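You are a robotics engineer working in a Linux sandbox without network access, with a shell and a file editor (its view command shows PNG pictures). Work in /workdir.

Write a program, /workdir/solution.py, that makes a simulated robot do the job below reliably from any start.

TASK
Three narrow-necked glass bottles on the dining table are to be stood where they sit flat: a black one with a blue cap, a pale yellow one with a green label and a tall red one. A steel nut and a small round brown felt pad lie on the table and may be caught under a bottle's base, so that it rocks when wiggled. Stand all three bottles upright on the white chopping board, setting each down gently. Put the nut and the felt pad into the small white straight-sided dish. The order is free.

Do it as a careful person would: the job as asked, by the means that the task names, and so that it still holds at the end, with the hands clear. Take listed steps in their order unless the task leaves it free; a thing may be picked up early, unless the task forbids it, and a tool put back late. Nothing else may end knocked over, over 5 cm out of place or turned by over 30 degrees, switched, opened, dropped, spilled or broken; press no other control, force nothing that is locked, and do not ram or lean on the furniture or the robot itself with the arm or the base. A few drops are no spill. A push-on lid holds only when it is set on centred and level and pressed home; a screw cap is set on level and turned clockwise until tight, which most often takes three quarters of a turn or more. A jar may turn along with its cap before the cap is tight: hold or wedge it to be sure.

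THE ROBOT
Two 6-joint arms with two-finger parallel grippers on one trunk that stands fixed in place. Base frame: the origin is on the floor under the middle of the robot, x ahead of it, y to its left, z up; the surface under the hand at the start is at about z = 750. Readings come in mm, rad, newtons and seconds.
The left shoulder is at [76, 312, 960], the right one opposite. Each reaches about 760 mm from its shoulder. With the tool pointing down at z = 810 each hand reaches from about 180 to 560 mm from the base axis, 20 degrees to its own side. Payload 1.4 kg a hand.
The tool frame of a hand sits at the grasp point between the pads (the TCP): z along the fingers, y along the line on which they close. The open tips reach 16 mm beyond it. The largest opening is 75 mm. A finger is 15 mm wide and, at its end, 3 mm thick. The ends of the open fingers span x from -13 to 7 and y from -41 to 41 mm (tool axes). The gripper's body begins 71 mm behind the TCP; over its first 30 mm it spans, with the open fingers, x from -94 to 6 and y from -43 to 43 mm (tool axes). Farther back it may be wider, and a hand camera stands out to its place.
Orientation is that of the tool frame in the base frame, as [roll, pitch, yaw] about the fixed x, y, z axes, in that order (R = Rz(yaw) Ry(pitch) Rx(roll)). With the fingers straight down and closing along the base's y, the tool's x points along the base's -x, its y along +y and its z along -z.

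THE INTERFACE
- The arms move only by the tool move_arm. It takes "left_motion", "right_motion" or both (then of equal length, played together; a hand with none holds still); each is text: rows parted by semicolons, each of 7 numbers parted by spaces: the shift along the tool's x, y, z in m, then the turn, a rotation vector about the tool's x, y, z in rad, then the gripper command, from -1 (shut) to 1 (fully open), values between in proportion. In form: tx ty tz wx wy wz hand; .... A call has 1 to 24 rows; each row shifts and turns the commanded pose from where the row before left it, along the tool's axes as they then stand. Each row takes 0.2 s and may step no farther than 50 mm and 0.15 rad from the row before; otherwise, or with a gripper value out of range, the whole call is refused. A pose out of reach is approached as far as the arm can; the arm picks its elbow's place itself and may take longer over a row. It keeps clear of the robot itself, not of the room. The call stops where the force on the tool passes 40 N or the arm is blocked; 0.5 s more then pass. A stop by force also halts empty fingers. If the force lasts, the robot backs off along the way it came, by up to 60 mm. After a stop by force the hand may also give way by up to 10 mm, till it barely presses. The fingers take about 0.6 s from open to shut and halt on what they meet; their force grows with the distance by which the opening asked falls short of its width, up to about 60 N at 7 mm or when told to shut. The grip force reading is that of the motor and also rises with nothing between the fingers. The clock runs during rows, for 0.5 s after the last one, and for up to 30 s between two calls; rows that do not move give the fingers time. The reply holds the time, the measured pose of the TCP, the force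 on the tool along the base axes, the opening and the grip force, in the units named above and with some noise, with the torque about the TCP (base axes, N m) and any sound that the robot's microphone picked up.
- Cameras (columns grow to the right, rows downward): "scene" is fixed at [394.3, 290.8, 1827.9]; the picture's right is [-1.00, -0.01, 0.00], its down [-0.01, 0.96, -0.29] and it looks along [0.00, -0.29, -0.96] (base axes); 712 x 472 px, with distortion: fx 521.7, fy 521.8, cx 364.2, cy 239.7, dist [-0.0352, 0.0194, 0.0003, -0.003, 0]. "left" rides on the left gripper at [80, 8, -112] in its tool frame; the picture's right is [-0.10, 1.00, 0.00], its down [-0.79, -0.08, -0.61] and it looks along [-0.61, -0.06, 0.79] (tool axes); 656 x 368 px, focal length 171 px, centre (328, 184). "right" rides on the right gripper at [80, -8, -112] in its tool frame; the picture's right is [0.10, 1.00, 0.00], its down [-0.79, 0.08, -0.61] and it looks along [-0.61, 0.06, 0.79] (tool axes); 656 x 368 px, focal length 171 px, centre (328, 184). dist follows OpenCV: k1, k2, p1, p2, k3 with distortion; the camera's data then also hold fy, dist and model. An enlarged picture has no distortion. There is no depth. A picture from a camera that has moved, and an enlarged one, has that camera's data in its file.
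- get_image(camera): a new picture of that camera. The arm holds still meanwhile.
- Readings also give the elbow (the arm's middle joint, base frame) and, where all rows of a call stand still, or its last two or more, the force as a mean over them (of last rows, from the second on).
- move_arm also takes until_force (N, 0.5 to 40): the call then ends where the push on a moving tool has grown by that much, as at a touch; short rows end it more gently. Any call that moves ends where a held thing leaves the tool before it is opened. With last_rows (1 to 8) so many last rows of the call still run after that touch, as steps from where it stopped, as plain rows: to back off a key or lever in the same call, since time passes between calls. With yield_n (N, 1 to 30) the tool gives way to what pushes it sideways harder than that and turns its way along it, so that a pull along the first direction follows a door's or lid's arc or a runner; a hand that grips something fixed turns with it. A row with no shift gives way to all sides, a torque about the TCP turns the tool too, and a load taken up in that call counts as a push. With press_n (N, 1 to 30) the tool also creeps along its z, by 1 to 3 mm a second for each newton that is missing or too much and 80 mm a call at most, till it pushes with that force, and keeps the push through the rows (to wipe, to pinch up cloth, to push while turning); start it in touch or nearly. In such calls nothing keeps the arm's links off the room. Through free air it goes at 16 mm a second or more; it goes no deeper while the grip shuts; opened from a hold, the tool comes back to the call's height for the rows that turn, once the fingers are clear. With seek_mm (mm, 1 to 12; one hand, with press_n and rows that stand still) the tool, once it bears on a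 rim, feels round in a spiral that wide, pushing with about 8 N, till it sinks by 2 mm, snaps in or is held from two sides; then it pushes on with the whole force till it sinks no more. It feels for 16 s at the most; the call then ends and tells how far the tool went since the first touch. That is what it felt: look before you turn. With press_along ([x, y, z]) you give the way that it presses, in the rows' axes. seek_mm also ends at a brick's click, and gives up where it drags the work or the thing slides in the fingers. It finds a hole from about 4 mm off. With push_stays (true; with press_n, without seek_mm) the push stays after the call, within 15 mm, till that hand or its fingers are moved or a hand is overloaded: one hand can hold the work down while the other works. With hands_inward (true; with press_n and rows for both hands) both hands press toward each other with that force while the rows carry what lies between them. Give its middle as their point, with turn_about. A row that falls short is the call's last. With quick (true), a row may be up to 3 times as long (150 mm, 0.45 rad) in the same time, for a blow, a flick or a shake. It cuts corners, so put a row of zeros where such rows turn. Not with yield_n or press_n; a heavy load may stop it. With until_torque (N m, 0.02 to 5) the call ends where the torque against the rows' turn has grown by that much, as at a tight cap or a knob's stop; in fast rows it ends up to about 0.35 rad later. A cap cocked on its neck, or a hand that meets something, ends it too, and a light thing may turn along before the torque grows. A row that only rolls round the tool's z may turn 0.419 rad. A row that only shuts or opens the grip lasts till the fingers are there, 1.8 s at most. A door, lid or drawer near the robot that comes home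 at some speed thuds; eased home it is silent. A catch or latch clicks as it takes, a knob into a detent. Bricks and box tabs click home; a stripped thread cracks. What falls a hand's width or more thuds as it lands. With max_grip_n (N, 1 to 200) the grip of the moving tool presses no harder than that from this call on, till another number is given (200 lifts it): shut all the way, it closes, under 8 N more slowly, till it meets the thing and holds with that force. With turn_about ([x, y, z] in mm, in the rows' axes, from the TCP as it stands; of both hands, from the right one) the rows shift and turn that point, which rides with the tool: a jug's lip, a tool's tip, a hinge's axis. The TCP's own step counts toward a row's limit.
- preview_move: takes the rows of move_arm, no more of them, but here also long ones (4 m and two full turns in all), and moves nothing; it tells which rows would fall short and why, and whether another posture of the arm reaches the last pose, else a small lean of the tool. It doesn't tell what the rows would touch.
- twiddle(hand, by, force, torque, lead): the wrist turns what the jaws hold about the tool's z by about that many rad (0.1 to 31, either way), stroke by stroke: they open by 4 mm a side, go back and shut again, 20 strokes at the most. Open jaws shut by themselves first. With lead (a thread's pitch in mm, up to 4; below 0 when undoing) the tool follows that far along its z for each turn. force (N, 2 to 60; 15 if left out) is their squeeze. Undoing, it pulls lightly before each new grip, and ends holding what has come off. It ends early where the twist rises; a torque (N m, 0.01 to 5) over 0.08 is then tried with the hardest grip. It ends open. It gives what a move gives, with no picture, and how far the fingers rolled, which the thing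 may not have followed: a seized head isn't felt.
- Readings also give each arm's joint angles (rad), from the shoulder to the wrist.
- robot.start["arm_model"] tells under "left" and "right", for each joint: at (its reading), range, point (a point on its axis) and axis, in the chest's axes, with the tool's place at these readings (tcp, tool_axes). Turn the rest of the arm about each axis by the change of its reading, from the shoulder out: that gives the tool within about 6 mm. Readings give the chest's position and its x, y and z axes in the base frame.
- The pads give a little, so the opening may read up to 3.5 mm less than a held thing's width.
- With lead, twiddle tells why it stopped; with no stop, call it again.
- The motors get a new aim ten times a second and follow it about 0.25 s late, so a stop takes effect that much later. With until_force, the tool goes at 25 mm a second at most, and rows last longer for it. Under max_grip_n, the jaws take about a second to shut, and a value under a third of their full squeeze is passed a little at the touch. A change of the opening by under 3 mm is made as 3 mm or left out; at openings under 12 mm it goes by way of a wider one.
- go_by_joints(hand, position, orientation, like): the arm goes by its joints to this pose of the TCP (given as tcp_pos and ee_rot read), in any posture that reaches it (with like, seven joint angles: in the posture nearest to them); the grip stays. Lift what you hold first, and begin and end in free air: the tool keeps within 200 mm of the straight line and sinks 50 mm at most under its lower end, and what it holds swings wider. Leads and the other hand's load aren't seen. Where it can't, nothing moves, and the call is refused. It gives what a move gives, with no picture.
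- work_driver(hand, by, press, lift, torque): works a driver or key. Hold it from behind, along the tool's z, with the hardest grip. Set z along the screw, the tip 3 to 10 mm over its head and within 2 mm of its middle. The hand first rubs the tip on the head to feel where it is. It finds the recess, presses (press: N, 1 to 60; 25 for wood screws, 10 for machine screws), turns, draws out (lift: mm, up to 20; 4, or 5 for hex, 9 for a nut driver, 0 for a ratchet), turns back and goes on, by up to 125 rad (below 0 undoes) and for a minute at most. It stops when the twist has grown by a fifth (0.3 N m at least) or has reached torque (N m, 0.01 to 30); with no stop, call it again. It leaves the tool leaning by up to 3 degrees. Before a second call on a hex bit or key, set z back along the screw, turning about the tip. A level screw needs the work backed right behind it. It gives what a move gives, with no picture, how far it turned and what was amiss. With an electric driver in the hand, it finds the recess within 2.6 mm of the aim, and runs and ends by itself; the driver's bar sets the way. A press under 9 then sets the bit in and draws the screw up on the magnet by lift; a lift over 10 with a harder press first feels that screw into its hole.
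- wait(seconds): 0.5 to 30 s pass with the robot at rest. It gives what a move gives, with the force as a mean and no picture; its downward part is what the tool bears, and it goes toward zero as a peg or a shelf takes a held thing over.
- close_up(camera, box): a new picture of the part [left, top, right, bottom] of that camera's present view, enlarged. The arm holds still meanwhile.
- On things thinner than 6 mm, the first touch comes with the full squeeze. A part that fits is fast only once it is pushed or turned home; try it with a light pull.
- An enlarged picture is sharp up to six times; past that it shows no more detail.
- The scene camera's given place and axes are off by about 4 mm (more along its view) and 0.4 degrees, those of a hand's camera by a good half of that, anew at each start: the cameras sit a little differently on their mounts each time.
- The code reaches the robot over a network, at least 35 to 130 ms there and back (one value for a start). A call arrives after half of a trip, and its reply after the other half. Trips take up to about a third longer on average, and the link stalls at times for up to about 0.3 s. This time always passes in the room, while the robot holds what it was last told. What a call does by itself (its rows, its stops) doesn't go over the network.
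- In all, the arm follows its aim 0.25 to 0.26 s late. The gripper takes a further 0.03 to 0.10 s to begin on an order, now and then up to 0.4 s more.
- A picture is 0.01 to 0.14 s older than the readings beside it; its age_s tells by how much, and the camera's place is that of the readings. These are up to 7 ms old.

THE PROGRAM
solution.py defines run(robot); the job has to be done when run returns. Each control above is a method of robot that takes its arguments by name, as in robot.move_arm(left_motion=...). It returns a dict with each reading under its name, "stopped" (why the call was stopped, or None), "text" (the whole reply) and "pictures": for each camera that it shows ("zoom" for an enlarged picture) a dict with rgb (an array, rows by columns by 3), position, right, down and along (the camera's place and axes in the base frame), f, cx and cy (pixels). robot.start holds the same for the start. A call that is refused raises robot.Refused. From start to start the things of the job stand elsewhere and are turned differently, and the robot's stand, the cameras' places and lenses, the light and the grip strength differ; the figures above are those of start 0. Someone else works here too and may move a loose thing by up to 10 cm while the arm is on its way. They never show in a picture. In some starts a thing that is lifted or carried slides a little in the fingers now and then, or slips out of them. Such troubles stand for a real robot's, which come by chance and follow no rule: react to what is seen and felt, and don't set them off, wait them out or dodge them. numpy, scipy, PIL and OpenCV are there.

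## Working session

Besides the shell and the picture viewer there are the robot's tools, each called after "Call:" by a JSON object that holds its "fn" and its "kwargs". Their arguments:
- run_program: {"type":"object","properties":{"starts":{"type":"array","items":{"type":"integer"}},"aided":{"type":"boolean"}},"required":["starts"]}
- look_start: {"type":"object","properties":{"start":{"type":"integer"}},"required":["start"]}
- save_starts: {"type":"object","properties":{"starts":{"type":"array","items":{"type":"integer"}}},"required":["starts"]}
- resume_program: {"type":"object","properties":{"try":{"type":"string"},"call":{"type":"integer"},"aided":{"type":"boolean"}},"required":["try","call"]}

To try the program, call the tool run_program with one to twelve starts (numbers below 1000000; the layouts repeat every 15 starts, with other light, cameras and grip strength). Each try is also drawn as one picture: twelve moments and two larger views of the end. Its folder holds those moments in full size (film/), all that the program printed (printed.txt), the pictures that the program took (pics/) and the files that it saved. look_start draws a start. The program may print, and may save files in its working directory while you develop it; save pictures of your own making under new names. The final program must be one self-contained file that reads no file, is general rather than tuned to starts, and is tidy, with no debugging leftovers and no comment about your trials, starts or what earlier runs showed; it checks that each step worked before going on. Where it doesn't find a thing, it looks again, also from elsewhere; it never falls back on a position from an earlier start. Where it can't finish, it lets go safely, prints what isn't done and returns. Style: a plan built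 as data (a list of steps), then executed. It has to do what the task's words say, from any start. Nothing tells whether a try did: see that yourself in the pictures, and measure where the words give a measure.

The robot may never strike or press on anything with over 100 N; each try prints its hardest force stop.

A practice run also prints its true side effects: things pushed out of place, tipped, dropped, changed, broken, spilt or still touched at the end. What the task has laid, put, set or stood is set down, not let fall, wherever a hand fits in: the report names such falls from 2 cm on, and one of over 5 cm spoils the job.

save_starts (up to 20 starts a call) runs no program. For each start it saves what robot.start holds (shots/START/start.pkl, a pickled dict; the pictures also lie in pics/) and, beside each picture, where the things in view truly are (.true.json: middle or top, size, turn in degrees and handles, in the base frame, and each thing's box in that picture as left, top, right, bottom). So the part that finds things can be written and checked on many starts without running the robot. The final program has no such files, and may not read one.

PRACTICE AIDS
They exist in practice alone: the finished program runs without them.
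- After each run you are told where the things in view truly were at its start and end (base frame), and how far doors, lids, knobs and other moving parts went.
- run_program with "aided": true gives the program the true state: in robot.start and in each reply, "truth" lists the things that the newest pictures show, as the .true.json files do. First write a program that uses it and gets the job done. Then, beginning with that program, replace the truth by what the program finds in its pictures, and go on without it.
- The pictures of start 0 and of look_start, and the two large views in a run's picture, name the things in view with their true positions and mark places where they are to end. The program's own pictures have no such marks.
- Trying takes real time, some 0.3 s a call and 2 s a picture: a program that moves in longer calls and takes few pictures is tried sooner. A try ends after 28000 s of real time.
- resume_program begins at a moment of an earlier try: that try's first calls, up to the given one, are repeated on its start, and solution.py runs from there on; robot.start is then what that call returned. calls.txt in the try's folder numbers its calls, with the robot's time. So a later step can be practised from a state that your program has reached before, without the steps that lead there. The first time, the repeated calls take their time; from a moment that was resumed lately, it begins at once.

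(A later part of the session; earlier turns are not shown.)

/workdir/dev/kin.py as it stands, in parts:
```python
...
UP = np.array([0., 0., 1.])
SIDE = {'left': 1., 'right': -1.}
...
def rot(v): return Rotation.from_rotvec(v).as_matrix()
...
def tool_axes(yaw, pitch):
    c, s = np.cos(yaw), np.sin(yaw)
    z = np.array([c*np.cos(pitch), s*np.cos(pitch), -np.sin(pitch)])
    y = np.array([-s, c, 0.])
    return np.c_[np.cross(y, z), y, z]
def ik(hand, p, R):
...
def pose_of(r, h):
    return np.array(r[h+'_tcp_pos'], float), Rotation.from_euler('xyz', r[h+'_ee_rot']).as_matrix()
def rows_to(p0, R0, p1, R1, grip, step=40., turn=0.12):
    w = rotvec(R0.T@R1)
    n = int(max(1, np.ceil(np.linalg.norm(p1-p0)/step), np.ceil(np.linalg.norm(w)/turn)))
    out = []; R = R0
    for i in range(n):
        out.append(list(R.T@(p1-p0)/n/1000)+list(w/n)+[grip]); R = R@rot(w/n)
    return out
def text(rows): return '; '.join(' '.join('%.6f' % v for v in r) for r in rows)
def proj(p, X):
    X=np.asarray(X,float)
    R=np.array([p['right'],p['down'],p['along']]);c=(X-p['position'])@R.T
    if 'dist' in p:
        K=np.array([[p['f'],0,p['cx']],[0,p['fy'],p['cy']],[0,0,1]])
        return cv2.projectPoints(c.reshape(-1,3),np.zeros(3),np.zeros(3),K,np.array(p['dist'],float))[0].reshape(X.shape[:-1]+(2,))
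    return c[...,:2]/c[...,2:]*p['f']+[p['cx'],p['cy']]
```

View /workdir/m0.png

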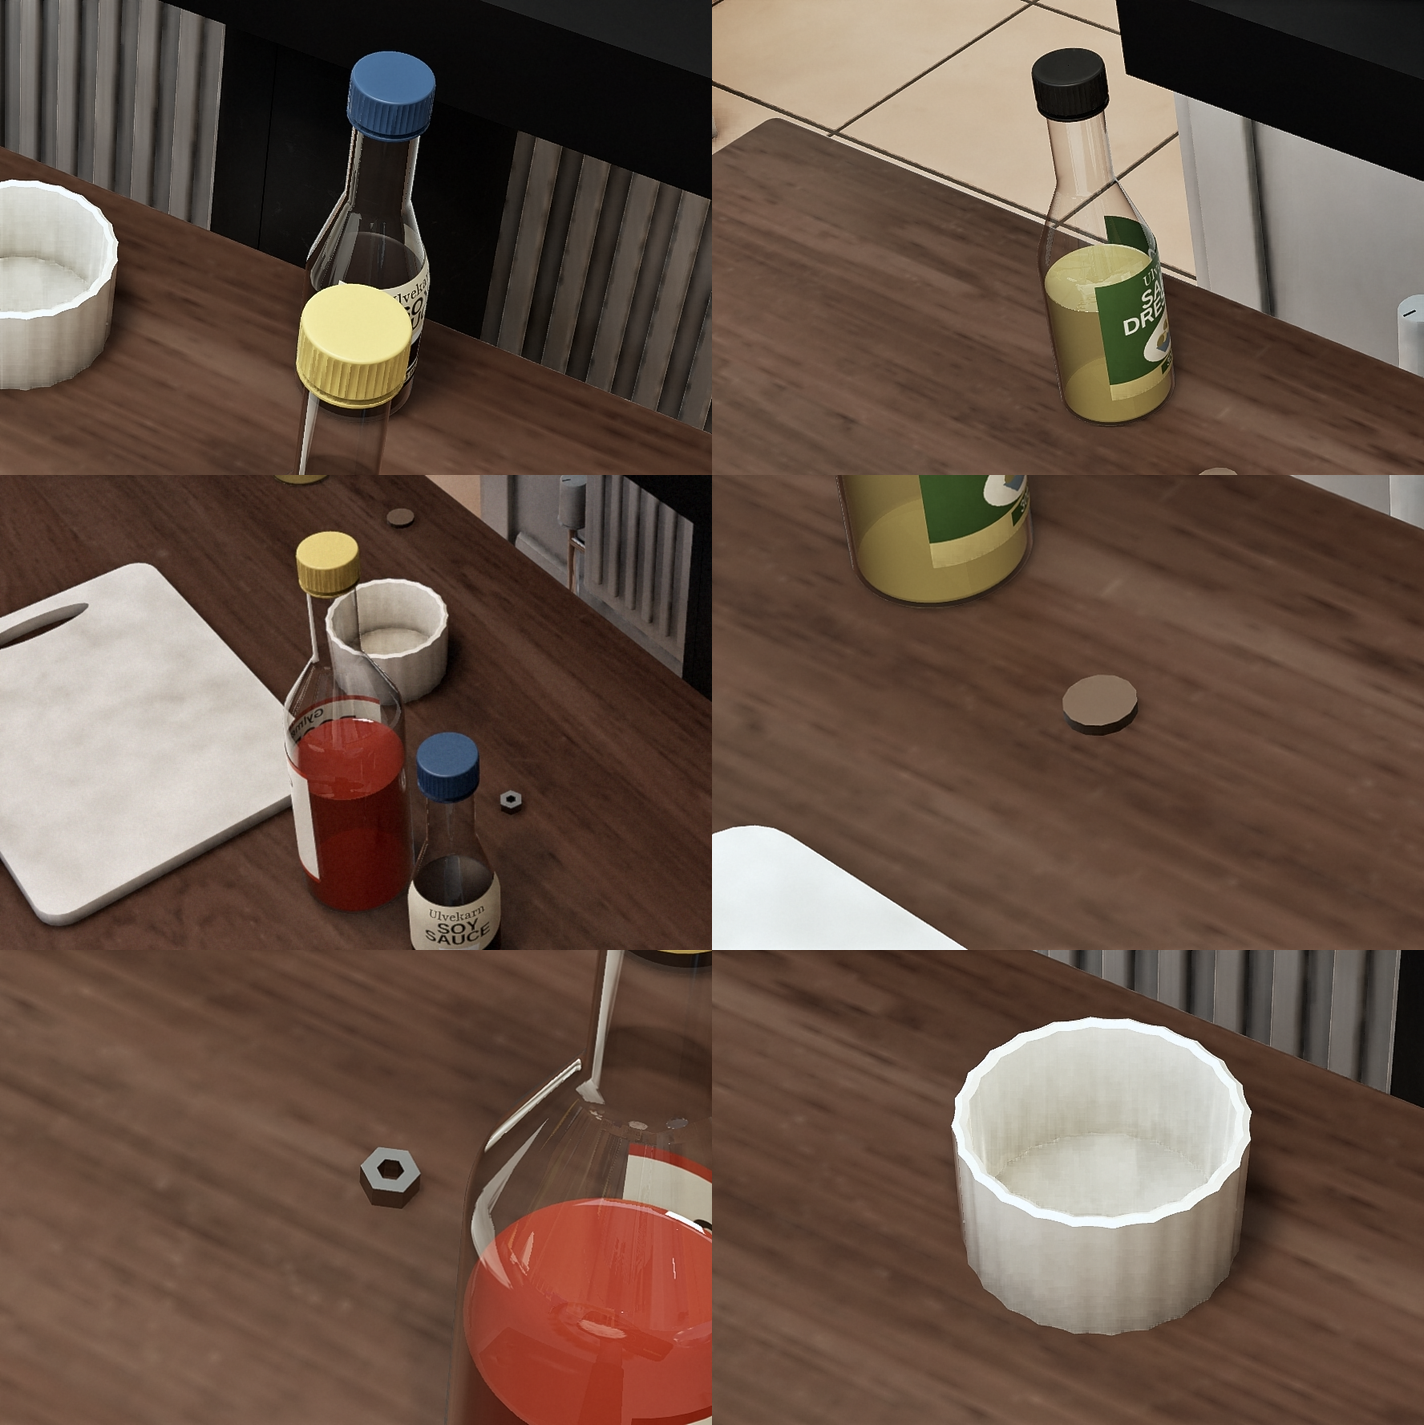

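```bash
cd /workdir; cat > dev/t.py <<'E'
import sys; sys.path.insert(0,'dev')
from kin import *
from PIL import Image
d=pickle.load(open('runs/003_start6/e1.pkl','rb'));e=pickle.load(open('runs/003_start12/e1.pkl','rb'))
outs=[]
for D,n,top in [(d,'soy sauce bottle',(393,72)),(d,'salad dressing bottle',(357,66)),(e,'rosehip syrup bottle',(327,75))]:
    p=D['zoom'][n]; t=[t for t in D['truth'] if t['name']==n][0]
    c=np.array(t['centre']); H=t['size'][2]
    T=np.array([c[0],c[1],750+H]); off=np.array(top)-proj(p,T)
    v=c-p['position']; v[2]=0; v/=np.linalg.norm(v); s=np.cross(v,UP)
    hs=np.arange(H+20,-30,-.5); us=np.arange(-45,45,.5)
    X=np.array([c[0],c[1],750])+hs[:,None,None]*UP+us[None,:,None]*s
    uv=(proj(p,X)+off).astype(np.float32)
    im=cv2.remap(p['rgb'],uv[...,0],uv[...,1],cv2.INTER_CUBIC)
    im=cv2.resize(im,None,fx=2,fy=2)
    for h in range(0,int(H)+1,10):
        y=int((H+20-h)*4); cv2.line(im,(170,y),(190,y),(0,255,255),1); cv2.putText(im,str(h),(0,y+4),0,.4,(0,255,255))
    for u in range(-40,41,5): cv2.line(im,(180+u*4,0),(180+u*4,30 if u%10==0 else 15),(0,255,255),1)
    outs.append(cv2.copyMakeBorder(im[:720],0,0,0,5,0))
    v=T-p['position'];print(n,off,np.degrees(np.arctan2(-v[2],np.hypot(*v[:2]))))
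Image.fromarray(np.hstack(outs)).save('m0.png')
E
python3 dev/t.py
```

```text
soy sauce bottle [ 19.73 -11.18] 39.376873730745025
salad dressing bottle [19.42 -6.63] 31.650435431945038
rosehip syrup bottle [-22.18   3.02] 37.73173293302575
```

View /workdir/m0.png

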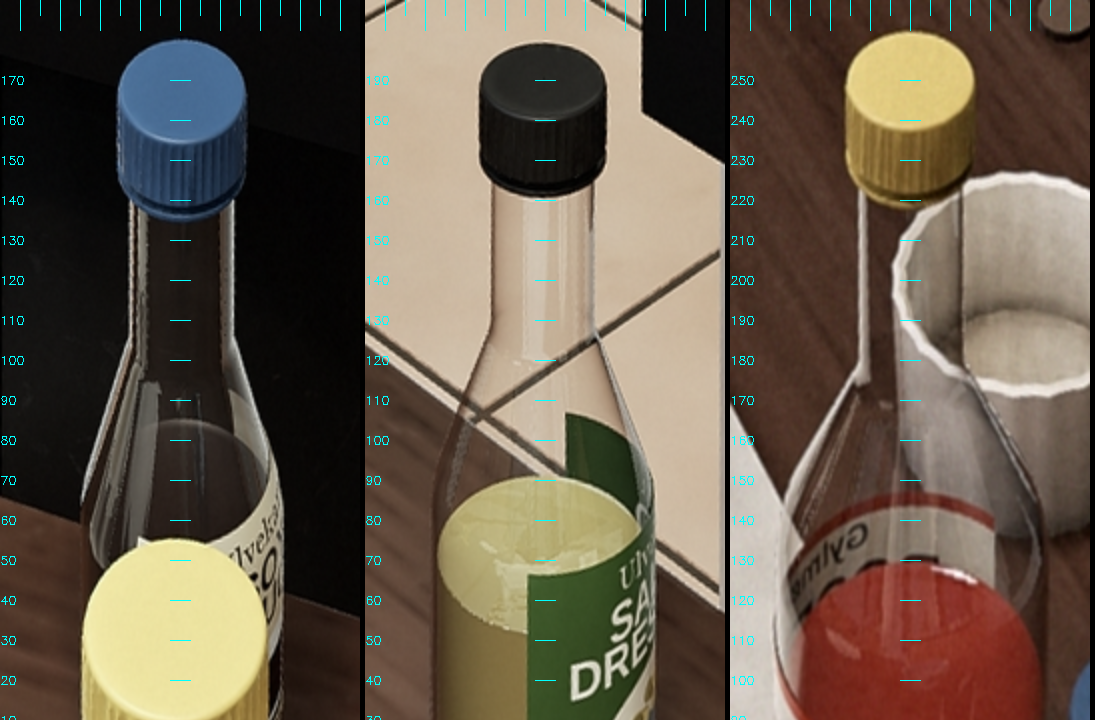

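```bash
cd /workdir; cat > dev/e2.py <<'E'
def run(robot):
    r = robot.start
    cmd = {h: pose_of(r, h) for h in SIDE}
    def both(goals, g=1):
        rows = {h: rows_to(*cmd[h], *goals.get(h, cmd[h]), g) for h in SIDE}
        n = max(len(v) for v in rows.values())+3
        for h in SIDE: rows[h] += [[0]*6+[g]]*(n-len(rows[h]))
        r = robot.move_arm(left_motion=text(rows['left']), right_motion=text(rows['right']))
        cmd.update(goals); return r
    r = both({h: (np.array([cmd[h][0][0]-20, cmd[h][0][1], 1050.]), tool_axes(0, np.pi/2-0.3)) for h in SIDE})
    r = both({h: (np.array([260, 400*SIDE[h], 1060.]), tool_axes(0.3*SIDE[h], np.pi/2-0.3)) for h in SIDE})
    r = both({'left': (np.array([130, 520, 1060.]), tool_axes(1.1, np.pi/2-0.3))})
    sc = robot.start['pictures']['scene']
    out = []
    p = np.array([560., -120., 1060.])
    v = p-sc['position']; v /= np.linalg.norm(v)
    z = np.array([.7, .0, -.7]); z -= v*(v@z); z /= np.linalg.norm(z)
    for k, (R, g) in enumerate([(np.c_[np.cross(-v, z), -v, z], 1), (np.c_[v, np.cross(z, v), z], 1), (np.c_[v, np.cross(z, v), z], -1)]):
        print(ik('right', p, R))
        r = both({'right': (p, R)}, g)
        pp, RR = pose_of(r, 'right')
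        c = proj(sc, pp+RR@[0, 0, -110]); w = 200; hh = w*2/3
        z_ = robot.close_up(camera='scene', box=[int(max(0, c[0]-w)), int(max(0, c[1]-hh)), int(min(712, c[0]+w)), int(min(472, c[1]+hh))])
        hp = robot.close_up(camera='right', box=[228, 128, 428, 240])
        out.append((pp, RR, z_['pictures']['zoom'], hp['pictures']['zoom'], r['right_opening']))
    pickle.dump(out, open('e2.pkl', 'wb'))
E
cat dev/kin.py dev/e2.py > solution.py
```

```text
(no output)
```

Call:
{"fn": "run_program", "kwargs": {"starts": [3]}}

```text
start 3: the program ran to its end; ended at 17 s after 12 calls; force stops 0; side effects: none; picture: runs/004_start3/film.png
truly, at the start (base frame, mm): soy sauce bottle middle [389.0, 112.0, 835.0], turned -10.0 degrees; chopping board middle [590.0, 20.0, 755.0], turned -90.0 degrees; steel nut middle [300.0, 114.0, 753.0], turned 23.0 degrees; ramekin middle [381.0, 0.0, 773.0], turned -92.0 degrees; salad dressing bottle middle [506.0, -171.0, 845.0], turned -106.0 degrees; felt pad middle [358.0, -158.0, 752.0], turned -160.0 degrees; rosehip syrup bottle middle [596.0, 283.0, 875.0], turned 117.0 degrees
truly, at the end (base frame, mm): soy sauce bottle middle [389.0, 112.0, 835.0], turned -10.0 degrees; chopping board middle [590.0, 20.0, 755.0], turned -90.0 degrees; steel nut middle [300.0, 114.0, 753.0], turned 23.0 degrees; ramekin middle [381.0, 0.0, 773.0], turned -92.0 degrees; salad dressing bottle middle [506.0, -171.0, 845.0], turned -106.0 degrees; felt pad middle [358.0, -158.0, 752.0], turned -160.0 degrees; rosehip syrup bottle middle [596.0, 283.0, 875.0], turned 117.0 degrees; marmalade jar middle [750.0, -150.0, 800.0], turned -90.0 degrees; raspberry jam jar middle [800.0, -50.0, 800.0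], turned -90.0 degrees; egg cup middle [600.0, -400.0, 776.0], turned -90.0 degrees
[ 0.33  0.16  2.05 -0.39  1.78  1.46]
[ 0.45  0.19  1.85 -0.23  1.89 -0.08]
[ 0.45  0.19  1.85 -0.23  1.89 -0.08]
```

```bash
cd /workdir; cat > dev/t.py <<'E'
import sys; sys.path.insert(0,'dev')
from kin import *
from PIL import Image
o=pickle.load(open('runs/004_start3/e2.pkl','rb'))
outs=[]
for k,(p,R,z,hp,op) in enumerate(o):
    a=R[:,0] if k==0 else R[:,1]
    zs=np.arange(-300,50,.5); us=np.arange(-130,130,.6)
    zs=np.arange(-300,50,.6)
    X=p+zs[:,None,None]*R[:,2]+us[None,:,None]*a
    uv=proj(z,X).astype(np.float32)
    im=cv2.remap(z['rgb'],uv[...,0],uv[...,1],cv2.INTER_CUBIC)
    im=((im/255.)**.5*255).astype(np.uint8)
    for h in range(-300,50,20):
        y=int((h+300)/.6); cv2.line(im,(210,y),(223,y),(0,255,255),1); cv2.putText(im,str(h),(0,y+4),0,.4,(0,255,255))
    for u in range(-120,121,20): x=int((u+130)/.6);cv2.line(im,(x,570),(x,583),(0,255,255),1);cv2.putText(im,str(u),(x-10,565),0,.35,(0,255,255))
    outs.append(im); print(op)
top=np.hstack(outs)
bot=np.hstack([((o[k][3]['rgb']/255.)**.5*255).astype(np.uint8) for k in (1,2)])
bot=cv2.resize(bot,(top.shape[1],bot.shape[0]*top.shape[1]//bot.shape[1]))
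print({k:v for k,v in o[2][3].items() if k!='rgb'},o[2][3]['rgb'].shape)
Image.fromarray(np.vstack([top,bot])).save('m0.png')
E
python3 dev/t.py
```

```text
74.9
74.9
0.0
{'position': array([ 434.3, -155.6, 1011.9]), 'right': array([-0.17,  0.96, -0.24]), 'down': array([-0.44,  0.14,  0.89]), 'along': array([0.88, 0.26, 0.39]), 'f': 559.6, 'cx': 328.0, 'cy': 184.0, 'age_s': 0.017} (368, 656, 3)
```

View /workdir/m0.png

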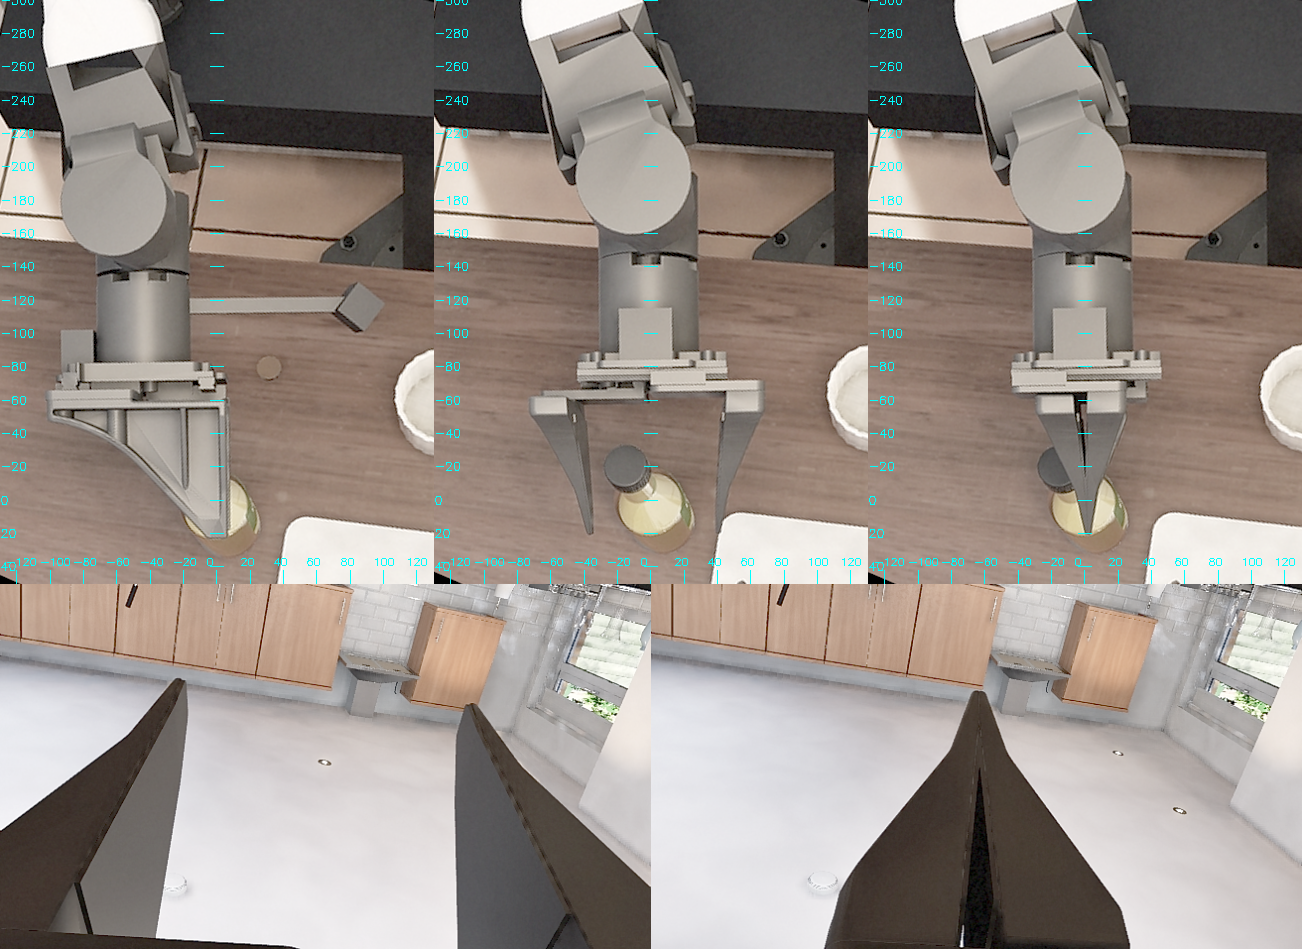

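```bash
cd /workdir; cat > dev/manh.py <<'E'
import sys; sys.path.insert(0,'dev')
from kin import *
import json
from scipy.optimize import least_squares
def lines(p):
    g=cv2.cvtColor(p['rgb'],cv2.COLOR_RGB2GRAY)
    g=(np.sqrt(g/255.)*255).astype(np.uint8)
    L=cv2.createLineSegmentDetector(cv2.LSD_REFINE_STD,1.0).detect(g)[0].reshape(-1,4)
    ln=np.hypot(L[:,0]-L[:,2],L[:,1]-L[:,3]); L=L[ln>14]; 
    m=(L[:,:2]+L[:,2:])/2
    keep=~((abs(m[:,0]-328)<145)&(m[:,1]>205))
    return L[keep]
def resid(p,L,w,yaw):
    R=np.array([p['right'],p['down'],p['along']])@rot(w).T
    D=np.array([[np.cos(yaw),np.sin(yaw),0],[-np.sin(yaw),np.cos(yaw),0],[0,0,1]])@R.T
    a=np.c_[(L[:,:2]-[p['cx'],p['cy']])/p['f'],np.ones(len(L))];b=np.c_[(L[:,2:]-[p['cx'],p['cy']])/p['f'],np.ones(len(L))]
    m=(a+b)/2
    l=np.cross(m[:,None],D[None]); l/=np.linalg.norm(l[...,:2],axis=-1,keepdims=True)
    r=np.einsum('nkj,nj->nk',l,a)*p['f']
    k=abs(r).argmin(1)
    return r[np.arange(len(r)),k],k
def manh(p,yaw=0):
    L=lines(p); ln=np.hypot(L[:,0]-L[:,2],L[:,1]-L[:,3])
    w=np.zeros(3)
    for sc in (.06,.03,.015,.008):
        sig=np.maximum(ln/2*sc,.25)
        w=least_squares(lambda w:resid(p,L,w,yaw)[0]/sig,w,loss='cauchy' if sc>.02 else 'arctan').x
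    r,k=resid(p,L,w,yaw); ok=abs(r)<np.maximum(ln/2*.01,.3)
    return w,[int(ln[ok&(k==i)].sum()) for i in range(3)],int(ln.sum())
if __name__=='__main__':
  for s in range(15):
    d=pickle.load(open(f'shots/{s}/start.pkl','rb'))
    for h in SIDE:
        p=d['pictures'][h]; w,n,N=manh(p)
        T=[t for t in json.load(open(f'shots/{s}/pics/000_{h}.true.json'))['things'] if 'box' in t and t['name'] in('steel nut','felt pad','ramekin','soy sauce bottle','salad dressing bottle','rosehip syrup bottle')]
        def res(x):
            q=dict(p); Q=rot(x[:3])
            for k in('right','down','along'): q[k]=Q@p[k]
            q['position']=p['position']+x[3:]
            o=[]
            for t in T:
                c=np.array(t['centre']);r=max(t['size'][:2])/2;H=t['size'][2]
                a=np.linspace(0,6.283,48)[:,None]; ring=np.c_[np.cos(a),np.sin(a),0*a]
                prof=[(r,-H/2),(r,H/2)] if H<50 else [(r,-H/2+2),(r,H/2-112),(16,H/2),(16,H/2-20)]
                P=proj(q,np.vstack([c+ring*rr+UP*z for rr,z in prof]))
                o+=list(np.r_[P.min(0),P.max(0)]-t['box'])
            return np.array(o)
        f=least_squares(res,np.r_[w,0,0,0],loss='soft_l1',x_scale=[.01]*3+[3]*3)
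        pt,Rt=pose_of(d,h)
        tcp=p['position']+f.x[3:]+rot(f.x[:3])@(pt-p['position'])-pt
        print(s,h[0],np.degrees(w).round(1),n,N,'| pnp',np.degrees(f.x[:3]).round(1),'tcp',tcp.round(0),len(T),np.median(abs(f.fun)).round(1))
E
python3 dev/manh.py
```

```text
0 l [ 1.2 -2.5 -1. ] [1654, 2599, 1886] 8789 | pnp [ 2.9 -6.1 -0.1] tcp [-46.  32.  32.] 5 1.1
0 r [ 0.5 -2.  -0.5] [1860, 3361, 1588] 9489 | pnp [-0.8 -1.5 -0.4] tcp [ 0.  3. 10.] 4 0.7
1 l [-2.  -1.3  2. ] [1962, 2473, 1269] 8119 | pnp [-2.  -1.8  2.1] tcp [-2.  2. -1.] 6 0.9
1 r [-1.3 -0.9  1.1] [1717, 2558, 1101] 8020 | pnp [-1.2 -0.9  1. ] tcp [-2. -0. -0.] 6 0.3
2 l [-0.9 -2.  -3.1] [1608, 2028, 1307] 7574 | pnp [-1.4 -3.4 -3. ] tcp [-10.  11.  -3.] 6 1.2
2 r [0.1 1.  0.2] [1866, 3417, 1300] 9770 | pnp [0.1 1.1 0.4] tcp [ 2. -3. -2.] 6 0.2
3 l [ 1.8  0.8 -1.7] [2089, 2873, 1339] 7821 | pnp [ 2.7  0.4 -0.9] tcp [-6.  3.  6.] 6 0.5
3 r [-0.2  1.1 -2.7] [1942, 4002, 1024] 9695 | pnp [-0.7  1.1 -2.6] tcp [-1. -2.  6.] 6 0.3
4 l [-2.4 -0.6  1.7] [2067, 3277, 1074] 9874 | pnp [-1.  -2.   2.7] tcp [-11.  -4.   6.] 5 0.8
4 r [-0.3 -3.5  4.7] [1950, 2531, 969] 8762 | pnp [-2.8 -4.6  3.6] tcp [-6. 12.  7.] 5 0.9
5 l [ 2.3 -0.5 -0.4] [1182, 2731, 988] 7555 | pnp [ 3.  -1.7  0.1] tcp [-5.  0. -3.] 6 0.5
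5 r [-0.1 -1.3  1.5] [2595, 3242, 1101] 9537 | pnp [-0.2 -1.2  1.3] tcp [ 0. -0. -0.] 6 0.2
6 l [0.3 0.5 2.7] [1473, 3564, 1105] 9477 | pnp [2.6 0.4 4.3] tcp [-8. -8. 16.] 5 0.9
6 r [-1.5  0.8  2.8] [2252, 2700, 906] 8492 | pnp [-1.8  0.8  2.7] tcp [ 4. -3. -2.] 6 0.3
7 l [-2.  -0.4  1.9] [1738, 2918, 1054] 8405 | pnp [-2.9 -0.7  1.4] tcp [-9. -0.  3.] 5 1.0
7 r [-3.2 -0.4 -1.3] [2120, 3125, 832] 8662 | pnp [-4.4 -5.1 -2.5] tcp [-24.   2.  -5.] 6 1.2
8 l [ 0.2 -3.9 -1. ] [1635, 2820, 1547] 9469 | pnp [ 1.1 -4.  -0.7] tcp [-2. -3.  8.] 5 0.4
8 r [-2.3  0.2 -5.5] [1905, 4040, 1653] 11031 | pnp [-2.5  0.3 -5.4] tcp [ 5. -7. -2.] 6 0.2
9 l [-1.1 -4.2 -1.4] [1263, 3304, 1578] 10519 | pnp [-1.3 -3.7 -1.3] tcp [ -5. -10.   4.] 5 0.3
9 r [-2.2  4.5  0.8] [1731, 2239, 910] 7742 | pnp [1.8 3.6 3.2] tcp [  3. -33.  -4.] 6 1.8
10 l [ 1.7 -0.5 -0. ] [1494, 3136, 1322] 8095 | pnp [ 2.8  2.9 -0.1] tcp [-1. 23. 34.] 6 1.0
10 r [-0.8 -0.5 -0.6] [2007, 3945, 1341] 10607 | pnp [-1.7 -0.6 -0.9] tcp [-0.  0. -1.] 6 0.6
11 l [ 1.1 -1.7 -1.3] [1683, 2634, 1353] 8526 | pnp [ 6.6 11.2  2.4] tcp [-44. 114. 229.] 6 4.5
11 r [-0.6  0.3  2.6] [1887, 3417, 1142] 9321 | pnp [-1.1  0.2  2.5] tcp [ 0. -0. -1.] 5 0.4
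12 l [-2.  -0.8  6.9] [2214, 3095, 1499] 9249 | pnp [-17.8 -21.    1.6] tcp [  -9.   46. -180.] 6 2.3
12 r [-2.6  1.7  2. ] [2235, 2511, 859] 8855 | pnp [-3.   1.7  1.9] tcp [ 1. -3.  0.] 6 0.2
13 l [ 1.6 -1.1  1.4] [1736, 2311, 951] 7838 | pnp [ 2.4 -1.7  1.8] tcp [-4. -2.  1.] 6 0.5
13 r [-1.4  1.5 -1.5] [1874, 3725, 969] 9226 | pnp [-1.9  1.6 -1.4] tcp [-1. -4. -1.] 6 0.2
14 l [ 1.1 -3.7 -1.4] [1841, 3055, 1347] 8902 | pnp [ 2.  -4.2 -1.1] tcp [ 1. -7.  2.] 5 0.8
14 r [-0.1 -0.2 -2.6] [2283, 2464, 1432] 9665 | pnp [ 0.   0.2 -2.4] tcp [2. 0. 1.] 6 0.4
```

```bash
mkdir -p /workdir/src; cd /workdir; cat > src/10_head.py <<'E'
"""Stand three bottles on the chopping board and put the nut and the felt pad in the dish.

The fixed camera surveys the table, a planner turns the survey into a list of steps, and
each step is guided by a hand camera and checked afterwards.  Units: mm, rad, base frame.
"""
import itertools
from collections import namedtuple

import cv2
import numpy as np
from scipy import ndimage
from scipy.optimize import least_squares, minimize
from scipy.spatial.transform import Rotation

UP = np.array([0.0, 0.0, 1.0])
TABLE = 750.0

Bottle = namedtuple("Bottle", "radius height")
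BOTTLES = {"black bottle": Bottle(25, 170), "yellow bottle": Bottle(28, 190), "red bottle": Bottle(34, 250)}
Small = namedtuple("Small", "radius height")
SMALLS = {"nut": Small(7.5, 6.5), "felt pad": Small(11, 4)}
CAP_RADIUS, CAP_HEIGHT = 16.0, 20.0
BOARD_HALF, BOARD_HEIGHT = np.array([140.0, 100.0]), 11.0
BOARD_HOLE = 98.0  # the hand hole lies beyond this, along the board from its middle
DISH_RADIUS, DISH_HEIGHT, DISH_FLOOR = 42.0, 45.0, 6.0


class Trouble(Exception):
    """A step did not work out; the hand has let go or is empty."""


def unit(v):
    return v / np.linalg.norm(v, axis=-1, keepdims=True)


def rotation(vector):
    return Rotation.from_rotvec(vector).as_matrix()


def rotation_vector(matrix):
    return Rotation.from_matrix(matrix).as_rotvec()


def at_height(xy, z):
    xy = np.asarray(xy, float)[..., :2]
    return np.concatenate([xy, np.broadcast_to(z, xy.shape[:-1])[..., None]], -1)


def heading(angle):
    return np.stack([np.cos(angle), np.sin(angle)], -1)


E
cat > src/20_kin.py <<'E'
# ---------------------------------------------------------------- the arms' geometry

ARM_BASE = {"left": np.array([60.0, 300.0, 960.0]), "right": np.array([60.0, -300.0, 960.0])}
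SHOULDER, UPPER_ARM, FOREARM, FOREARM_BEND, WRIST = 20.0, 264.0, 252.2, 0.2402, 74.0
TOOL_LENGTH, TOOL_OFFSET, TIP, FULL_OPENING = 166.3, 44.0, 16.0, 75.0
JOINT_LOW = np.array([-2.0, -1.536, 0.035, -1.536, -1.536, -2.059])
JOINT_HIGH = np.array([2.0, 2.059, 3.054, 1.536, 1.536, 2.059])
TUCKED = np.array([0.0, -0.12, 1.6, 1.42, 0.0, 0.0])
PARK_SWING = {"left": 1.25, "right": -1.25}


def tool_axes(yaw, pitch):
    """Tool axes (columns) with the fingers pitched down by pitch and closing level."""
    yaw, pitch = np.broadcast_arrays(yaw, pitch)
    z = at_height(heading(yaw) * np.cos(pitch)[..., None], -np.sin(pitch))
    y = at_height(heading(yaw + np.pi / 2), 0.0)
    return np.stack([np.cross(y, z), y, z], -1)


def arm_points(hand, q):
    """Shoulder, elbow, wrist, TCP and tool axes for joint angles q (..., 6)."""
    out = at_height(heading(q[..., 0]), 0.0)

    def leaning(angle):
        return np.sin(angle)[..., None] * out + np.cos(angle)[..., None] * UP

    shoulder = ARM_BASE[hand] + SHOULDER * out
    elbow = shoulder + UPPER_ARM * leaning(q[..., 1])
    wrist = elbow + FOREARM * leaning(q[..., 1] + q[..., 2] - FOREARM_BEND)
    link = leaning(q[..., 1:4].sum(-1))
    hinge = np.cross(link, np.cross(UP, out))
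    z = link * np.cos(q[..., 4:5]) + np.cross(hinge, link) * np.sin(q[..., 4:5])
    x = -hinge * np.cos(q[..., 5:6]) - np.cross(z, hinge) * np.sin(q[..., 5:6])
    tcp = wrist + WRIST * link + TOOL_LENGTH * z + TOOL_OFFSET * x
    return shoulder, elbow, wrist, tcp, np.stack([x, np.cross(z, x), z], -1)


def joints_for(hand, tcp, axes):
    """Joint angles for tool poses, and the reach left over (below 0: out of reach)."""
    x, z = axes[..., 0], axes[..., 2]
    centre = tcp - TOOL_LENGTH * z - TOOL_OFFSET * x - ARM_BASE[hand]
    swing = np.arctan2(centre[..., 1], centre[..., 0])
    out = at_height(heading(swing), 0.0)
    lean = np.arctan2((z * out).sum(-1), z[..., 2]) % (2 * np.pi)
    link = np.sin(lean)[..., None] * out + np.cos(lean)[..., None] * UP
    span = centre - WRIST * link - SHOULDER * out
    length = np.linalg.norm(span, axis=-1)
    at_shoulder = np.arccos(np.clip((UPPER_ARM**2 + length**2 - FOREARM**2) / (2 * UPPER_ARM * length), -1, 1))
    at_elbow = np.arccos(np.clip((UPPER_ARM**2 + FOREARM**2 - length**2) / (2 * UPPER_ARM * FOREARM), -1, 1))
    q1 = np.arctan2((span * out).sum(-1), span[..., 2]) - at_shoulder
    q2 = np.pi - at_elbow + FOREARM_BEND
    hinge = np.cross(link, np.cross(UP, out))
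    q4 = np.arctan2((np.cross(link, z) * hinge).sum(-1), (link * z).sum(-1))
    q5 = np.arctan2(-(np.cross(hinge, x) * z).sum(-1), -(hinge * x).sum(-1))
    return np.stack([swing, q1, q2, lean - q1 - q2, q4, q5], -1), UPPER_ARM + FOREARM - length


def hand_spheres(opening):
    """Spheres (x, y, z, radius in tool axes) that wrap the hand and its camera."""
    finger = [(-1, 1, 9, 7), (-7, 4, -6, 12), (-5, 8, -26, 13), (-25, 8, -24, 13), (-8, 13, -50, 16),
              (-36, 12, -45, 16), (-62, 13, -50, 15), (-86, 14, -57, 14)]
    body = [(-16, 24, -78, 26), (-72, 24, -80, 28)]
    pairs = [(x, y + opening / 2, z, r) for x, y, z, r in finger] + body
    middle = [(-44, 0, -112, 34), (-44, 0, -160, 40), (-80, 0, -168, 38), (-44, 0, -205, 40),
              (5, 0, -115, 14), (30, 0, -115, 14), (55, 0, -115, 14), (84, 0, -115, 26)]
    return np.array(pairs + [(x, -y, z, r) for x, y, z, r in pairs] + middle, float)


def clearance(hand, q, posts, opening=FULL_OPENING):
    """Least gap between the arm at q (..., 6) and upright posts (x, y, radius, top)."""
    if len(posts) == 0:
        return np.full(q.shape[:-1], 999.0)
    _, elbow, wrist, tcp, axes = arm_points(hand, q)
    spheres = hand_spheres(opening)
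    forearm = wrist[..., None, :] + np.linspace(0, 1, 6)[:, None] * (elbow - wrist)[..., None, :]
    centres = np.concatenate([tcp[..., None, :] + spheres[:, :3] @ np.swapaxes(axes, -1, -2), forearm], -2)
    radii = np.concatenate([spheres[:, 3], np.full(6, 48.0)])
    aside = np.hypot(centres[..., 0, None] - posts[:, 0], centres[..., 1, None] - posts[:, 1]) - posts[:, 2]
    above = centres[..., 2, None] - posts[:, 3]
    gap = np.hypot(np.maximum(aside, 0), np.maximum(above, 0)) + np.minimum(np.maximum(aside, above), 0)
    return (gap.min(-1) - radii).min(-1)


E
cat > dev/t.py <<'E'
exec(open('src/10_head.py').read()+open('src/20_kin.py').read())
import pickle
np.set_printoptions(precision=2,suppress=True,linewidth=170)
d=pickle.load(open('shots/0/start.pkl','rb'))
for h in ARM_BASE:
    p=np.array(d[h+'_tcp_pos']);R=Rotation.from_euler('xyz',d[h+'_ee_rot']).as_matrix()
    q,s=joints_for(h,p,R); print(q,s,arm_points(h,q)[3]-p,abs(arm_points(h,q)[4]-R).max(), arm_points(h,q)[1],d[h+'_elbow'])
print(arm_points('left',TUCKED)[3], arm_points('left',TUCKED)[4])
q=np.random.uniform(-1,1,(5,6))+[0,0,1.6,0,0,0]
print(abs(joints_for('left',*arm_points('left',q)[3:])[0]-q).max(1))
for z in (905,930,990,1010):
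  for pitch in range(0,91,15):
    r=np.arange(150,780,10.); p=np.c_[60+r,300+0*r,z+0*r]; R=tool_axes(0*r,np.radians(pitch))
    q,s=joints_for('left',p,R); ok=(s>12)&((q-JOINT_LOW).min(1)>.12)&((JOINT_HIGH-q).min(1)>.12)
    print(z,pitch,(r[ok].min(),r[ok].max()) if ok.any() else None,end=' | ')
  print()
E
python3 dev/t.py | sed 's/np.float64//g'
```

```text
[0.64 0.09 1.57 1.47 0.01 0.64] 110.08555403298072 [-0. -0.  0.] 1.2836953722228372e-16 [  95.2   326.39 1222.91] [95.1, 325.9, 1223.0]
[ 0.72  0.18  1.56  1.4  -0.    0.71] 107.58856755598475 [-0. -0. -0.] 4.909267437014364e-16 [ 111.51 -255.2  1219.55] [112.1, -255.0, 1220.1]
[ 301.68  300.   1060.21] [[-0.97  0.    0.24]
 [ 0.    1.    0.  ]
 [-0.24  0.   -0.97]]
[0. 0. 0. 0. 0.]
905 0 ((510.0), (760.0)) | 905 15 ((350.0), (740.0)) | 905 30 ((260.0), (690.0)) | 905 45 ((150.0), (640.0)) | 905 60 ((150.0), (570.0)) | 905 75 ((150.0), (500.0)) | 905 90 ((150.0), (430.0)) | 
930 0 ((460.0), (760.0)) | 930 15 ((330.0), (730.0)) | 930 30 ((190.0), (690.0)) | 930 45 ((150.0), (630.0)) | 930 60 ((150.0), (560.0)) | 930 75 ((150.0), (490.0)) | 930 90 ((150.0), (410.0)) | 
990 0 ((350.0), (750.0)) | 990 15 ((220.0), (720.0)) | 990 30 ((150.0), (670.0)) | 990 45 ((150.0), (600.0)) | 990 60 ((150.0), (530.0)) | 990 75 ((150.0), (460.0)) | 990 90 ((150.0), (310.0)) | 
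1010 0 ((330.0), (750.0)) | 1010 15 ((210.0), (720.0)) | 1010 30 ((150.0), (660.0)) | 1010 45 ((150.0), (590.0)) | 1010 60 ((150.0), (520.0)) | 1010 75 ((150.0), (430.0)) | 1010 90 None | 
```

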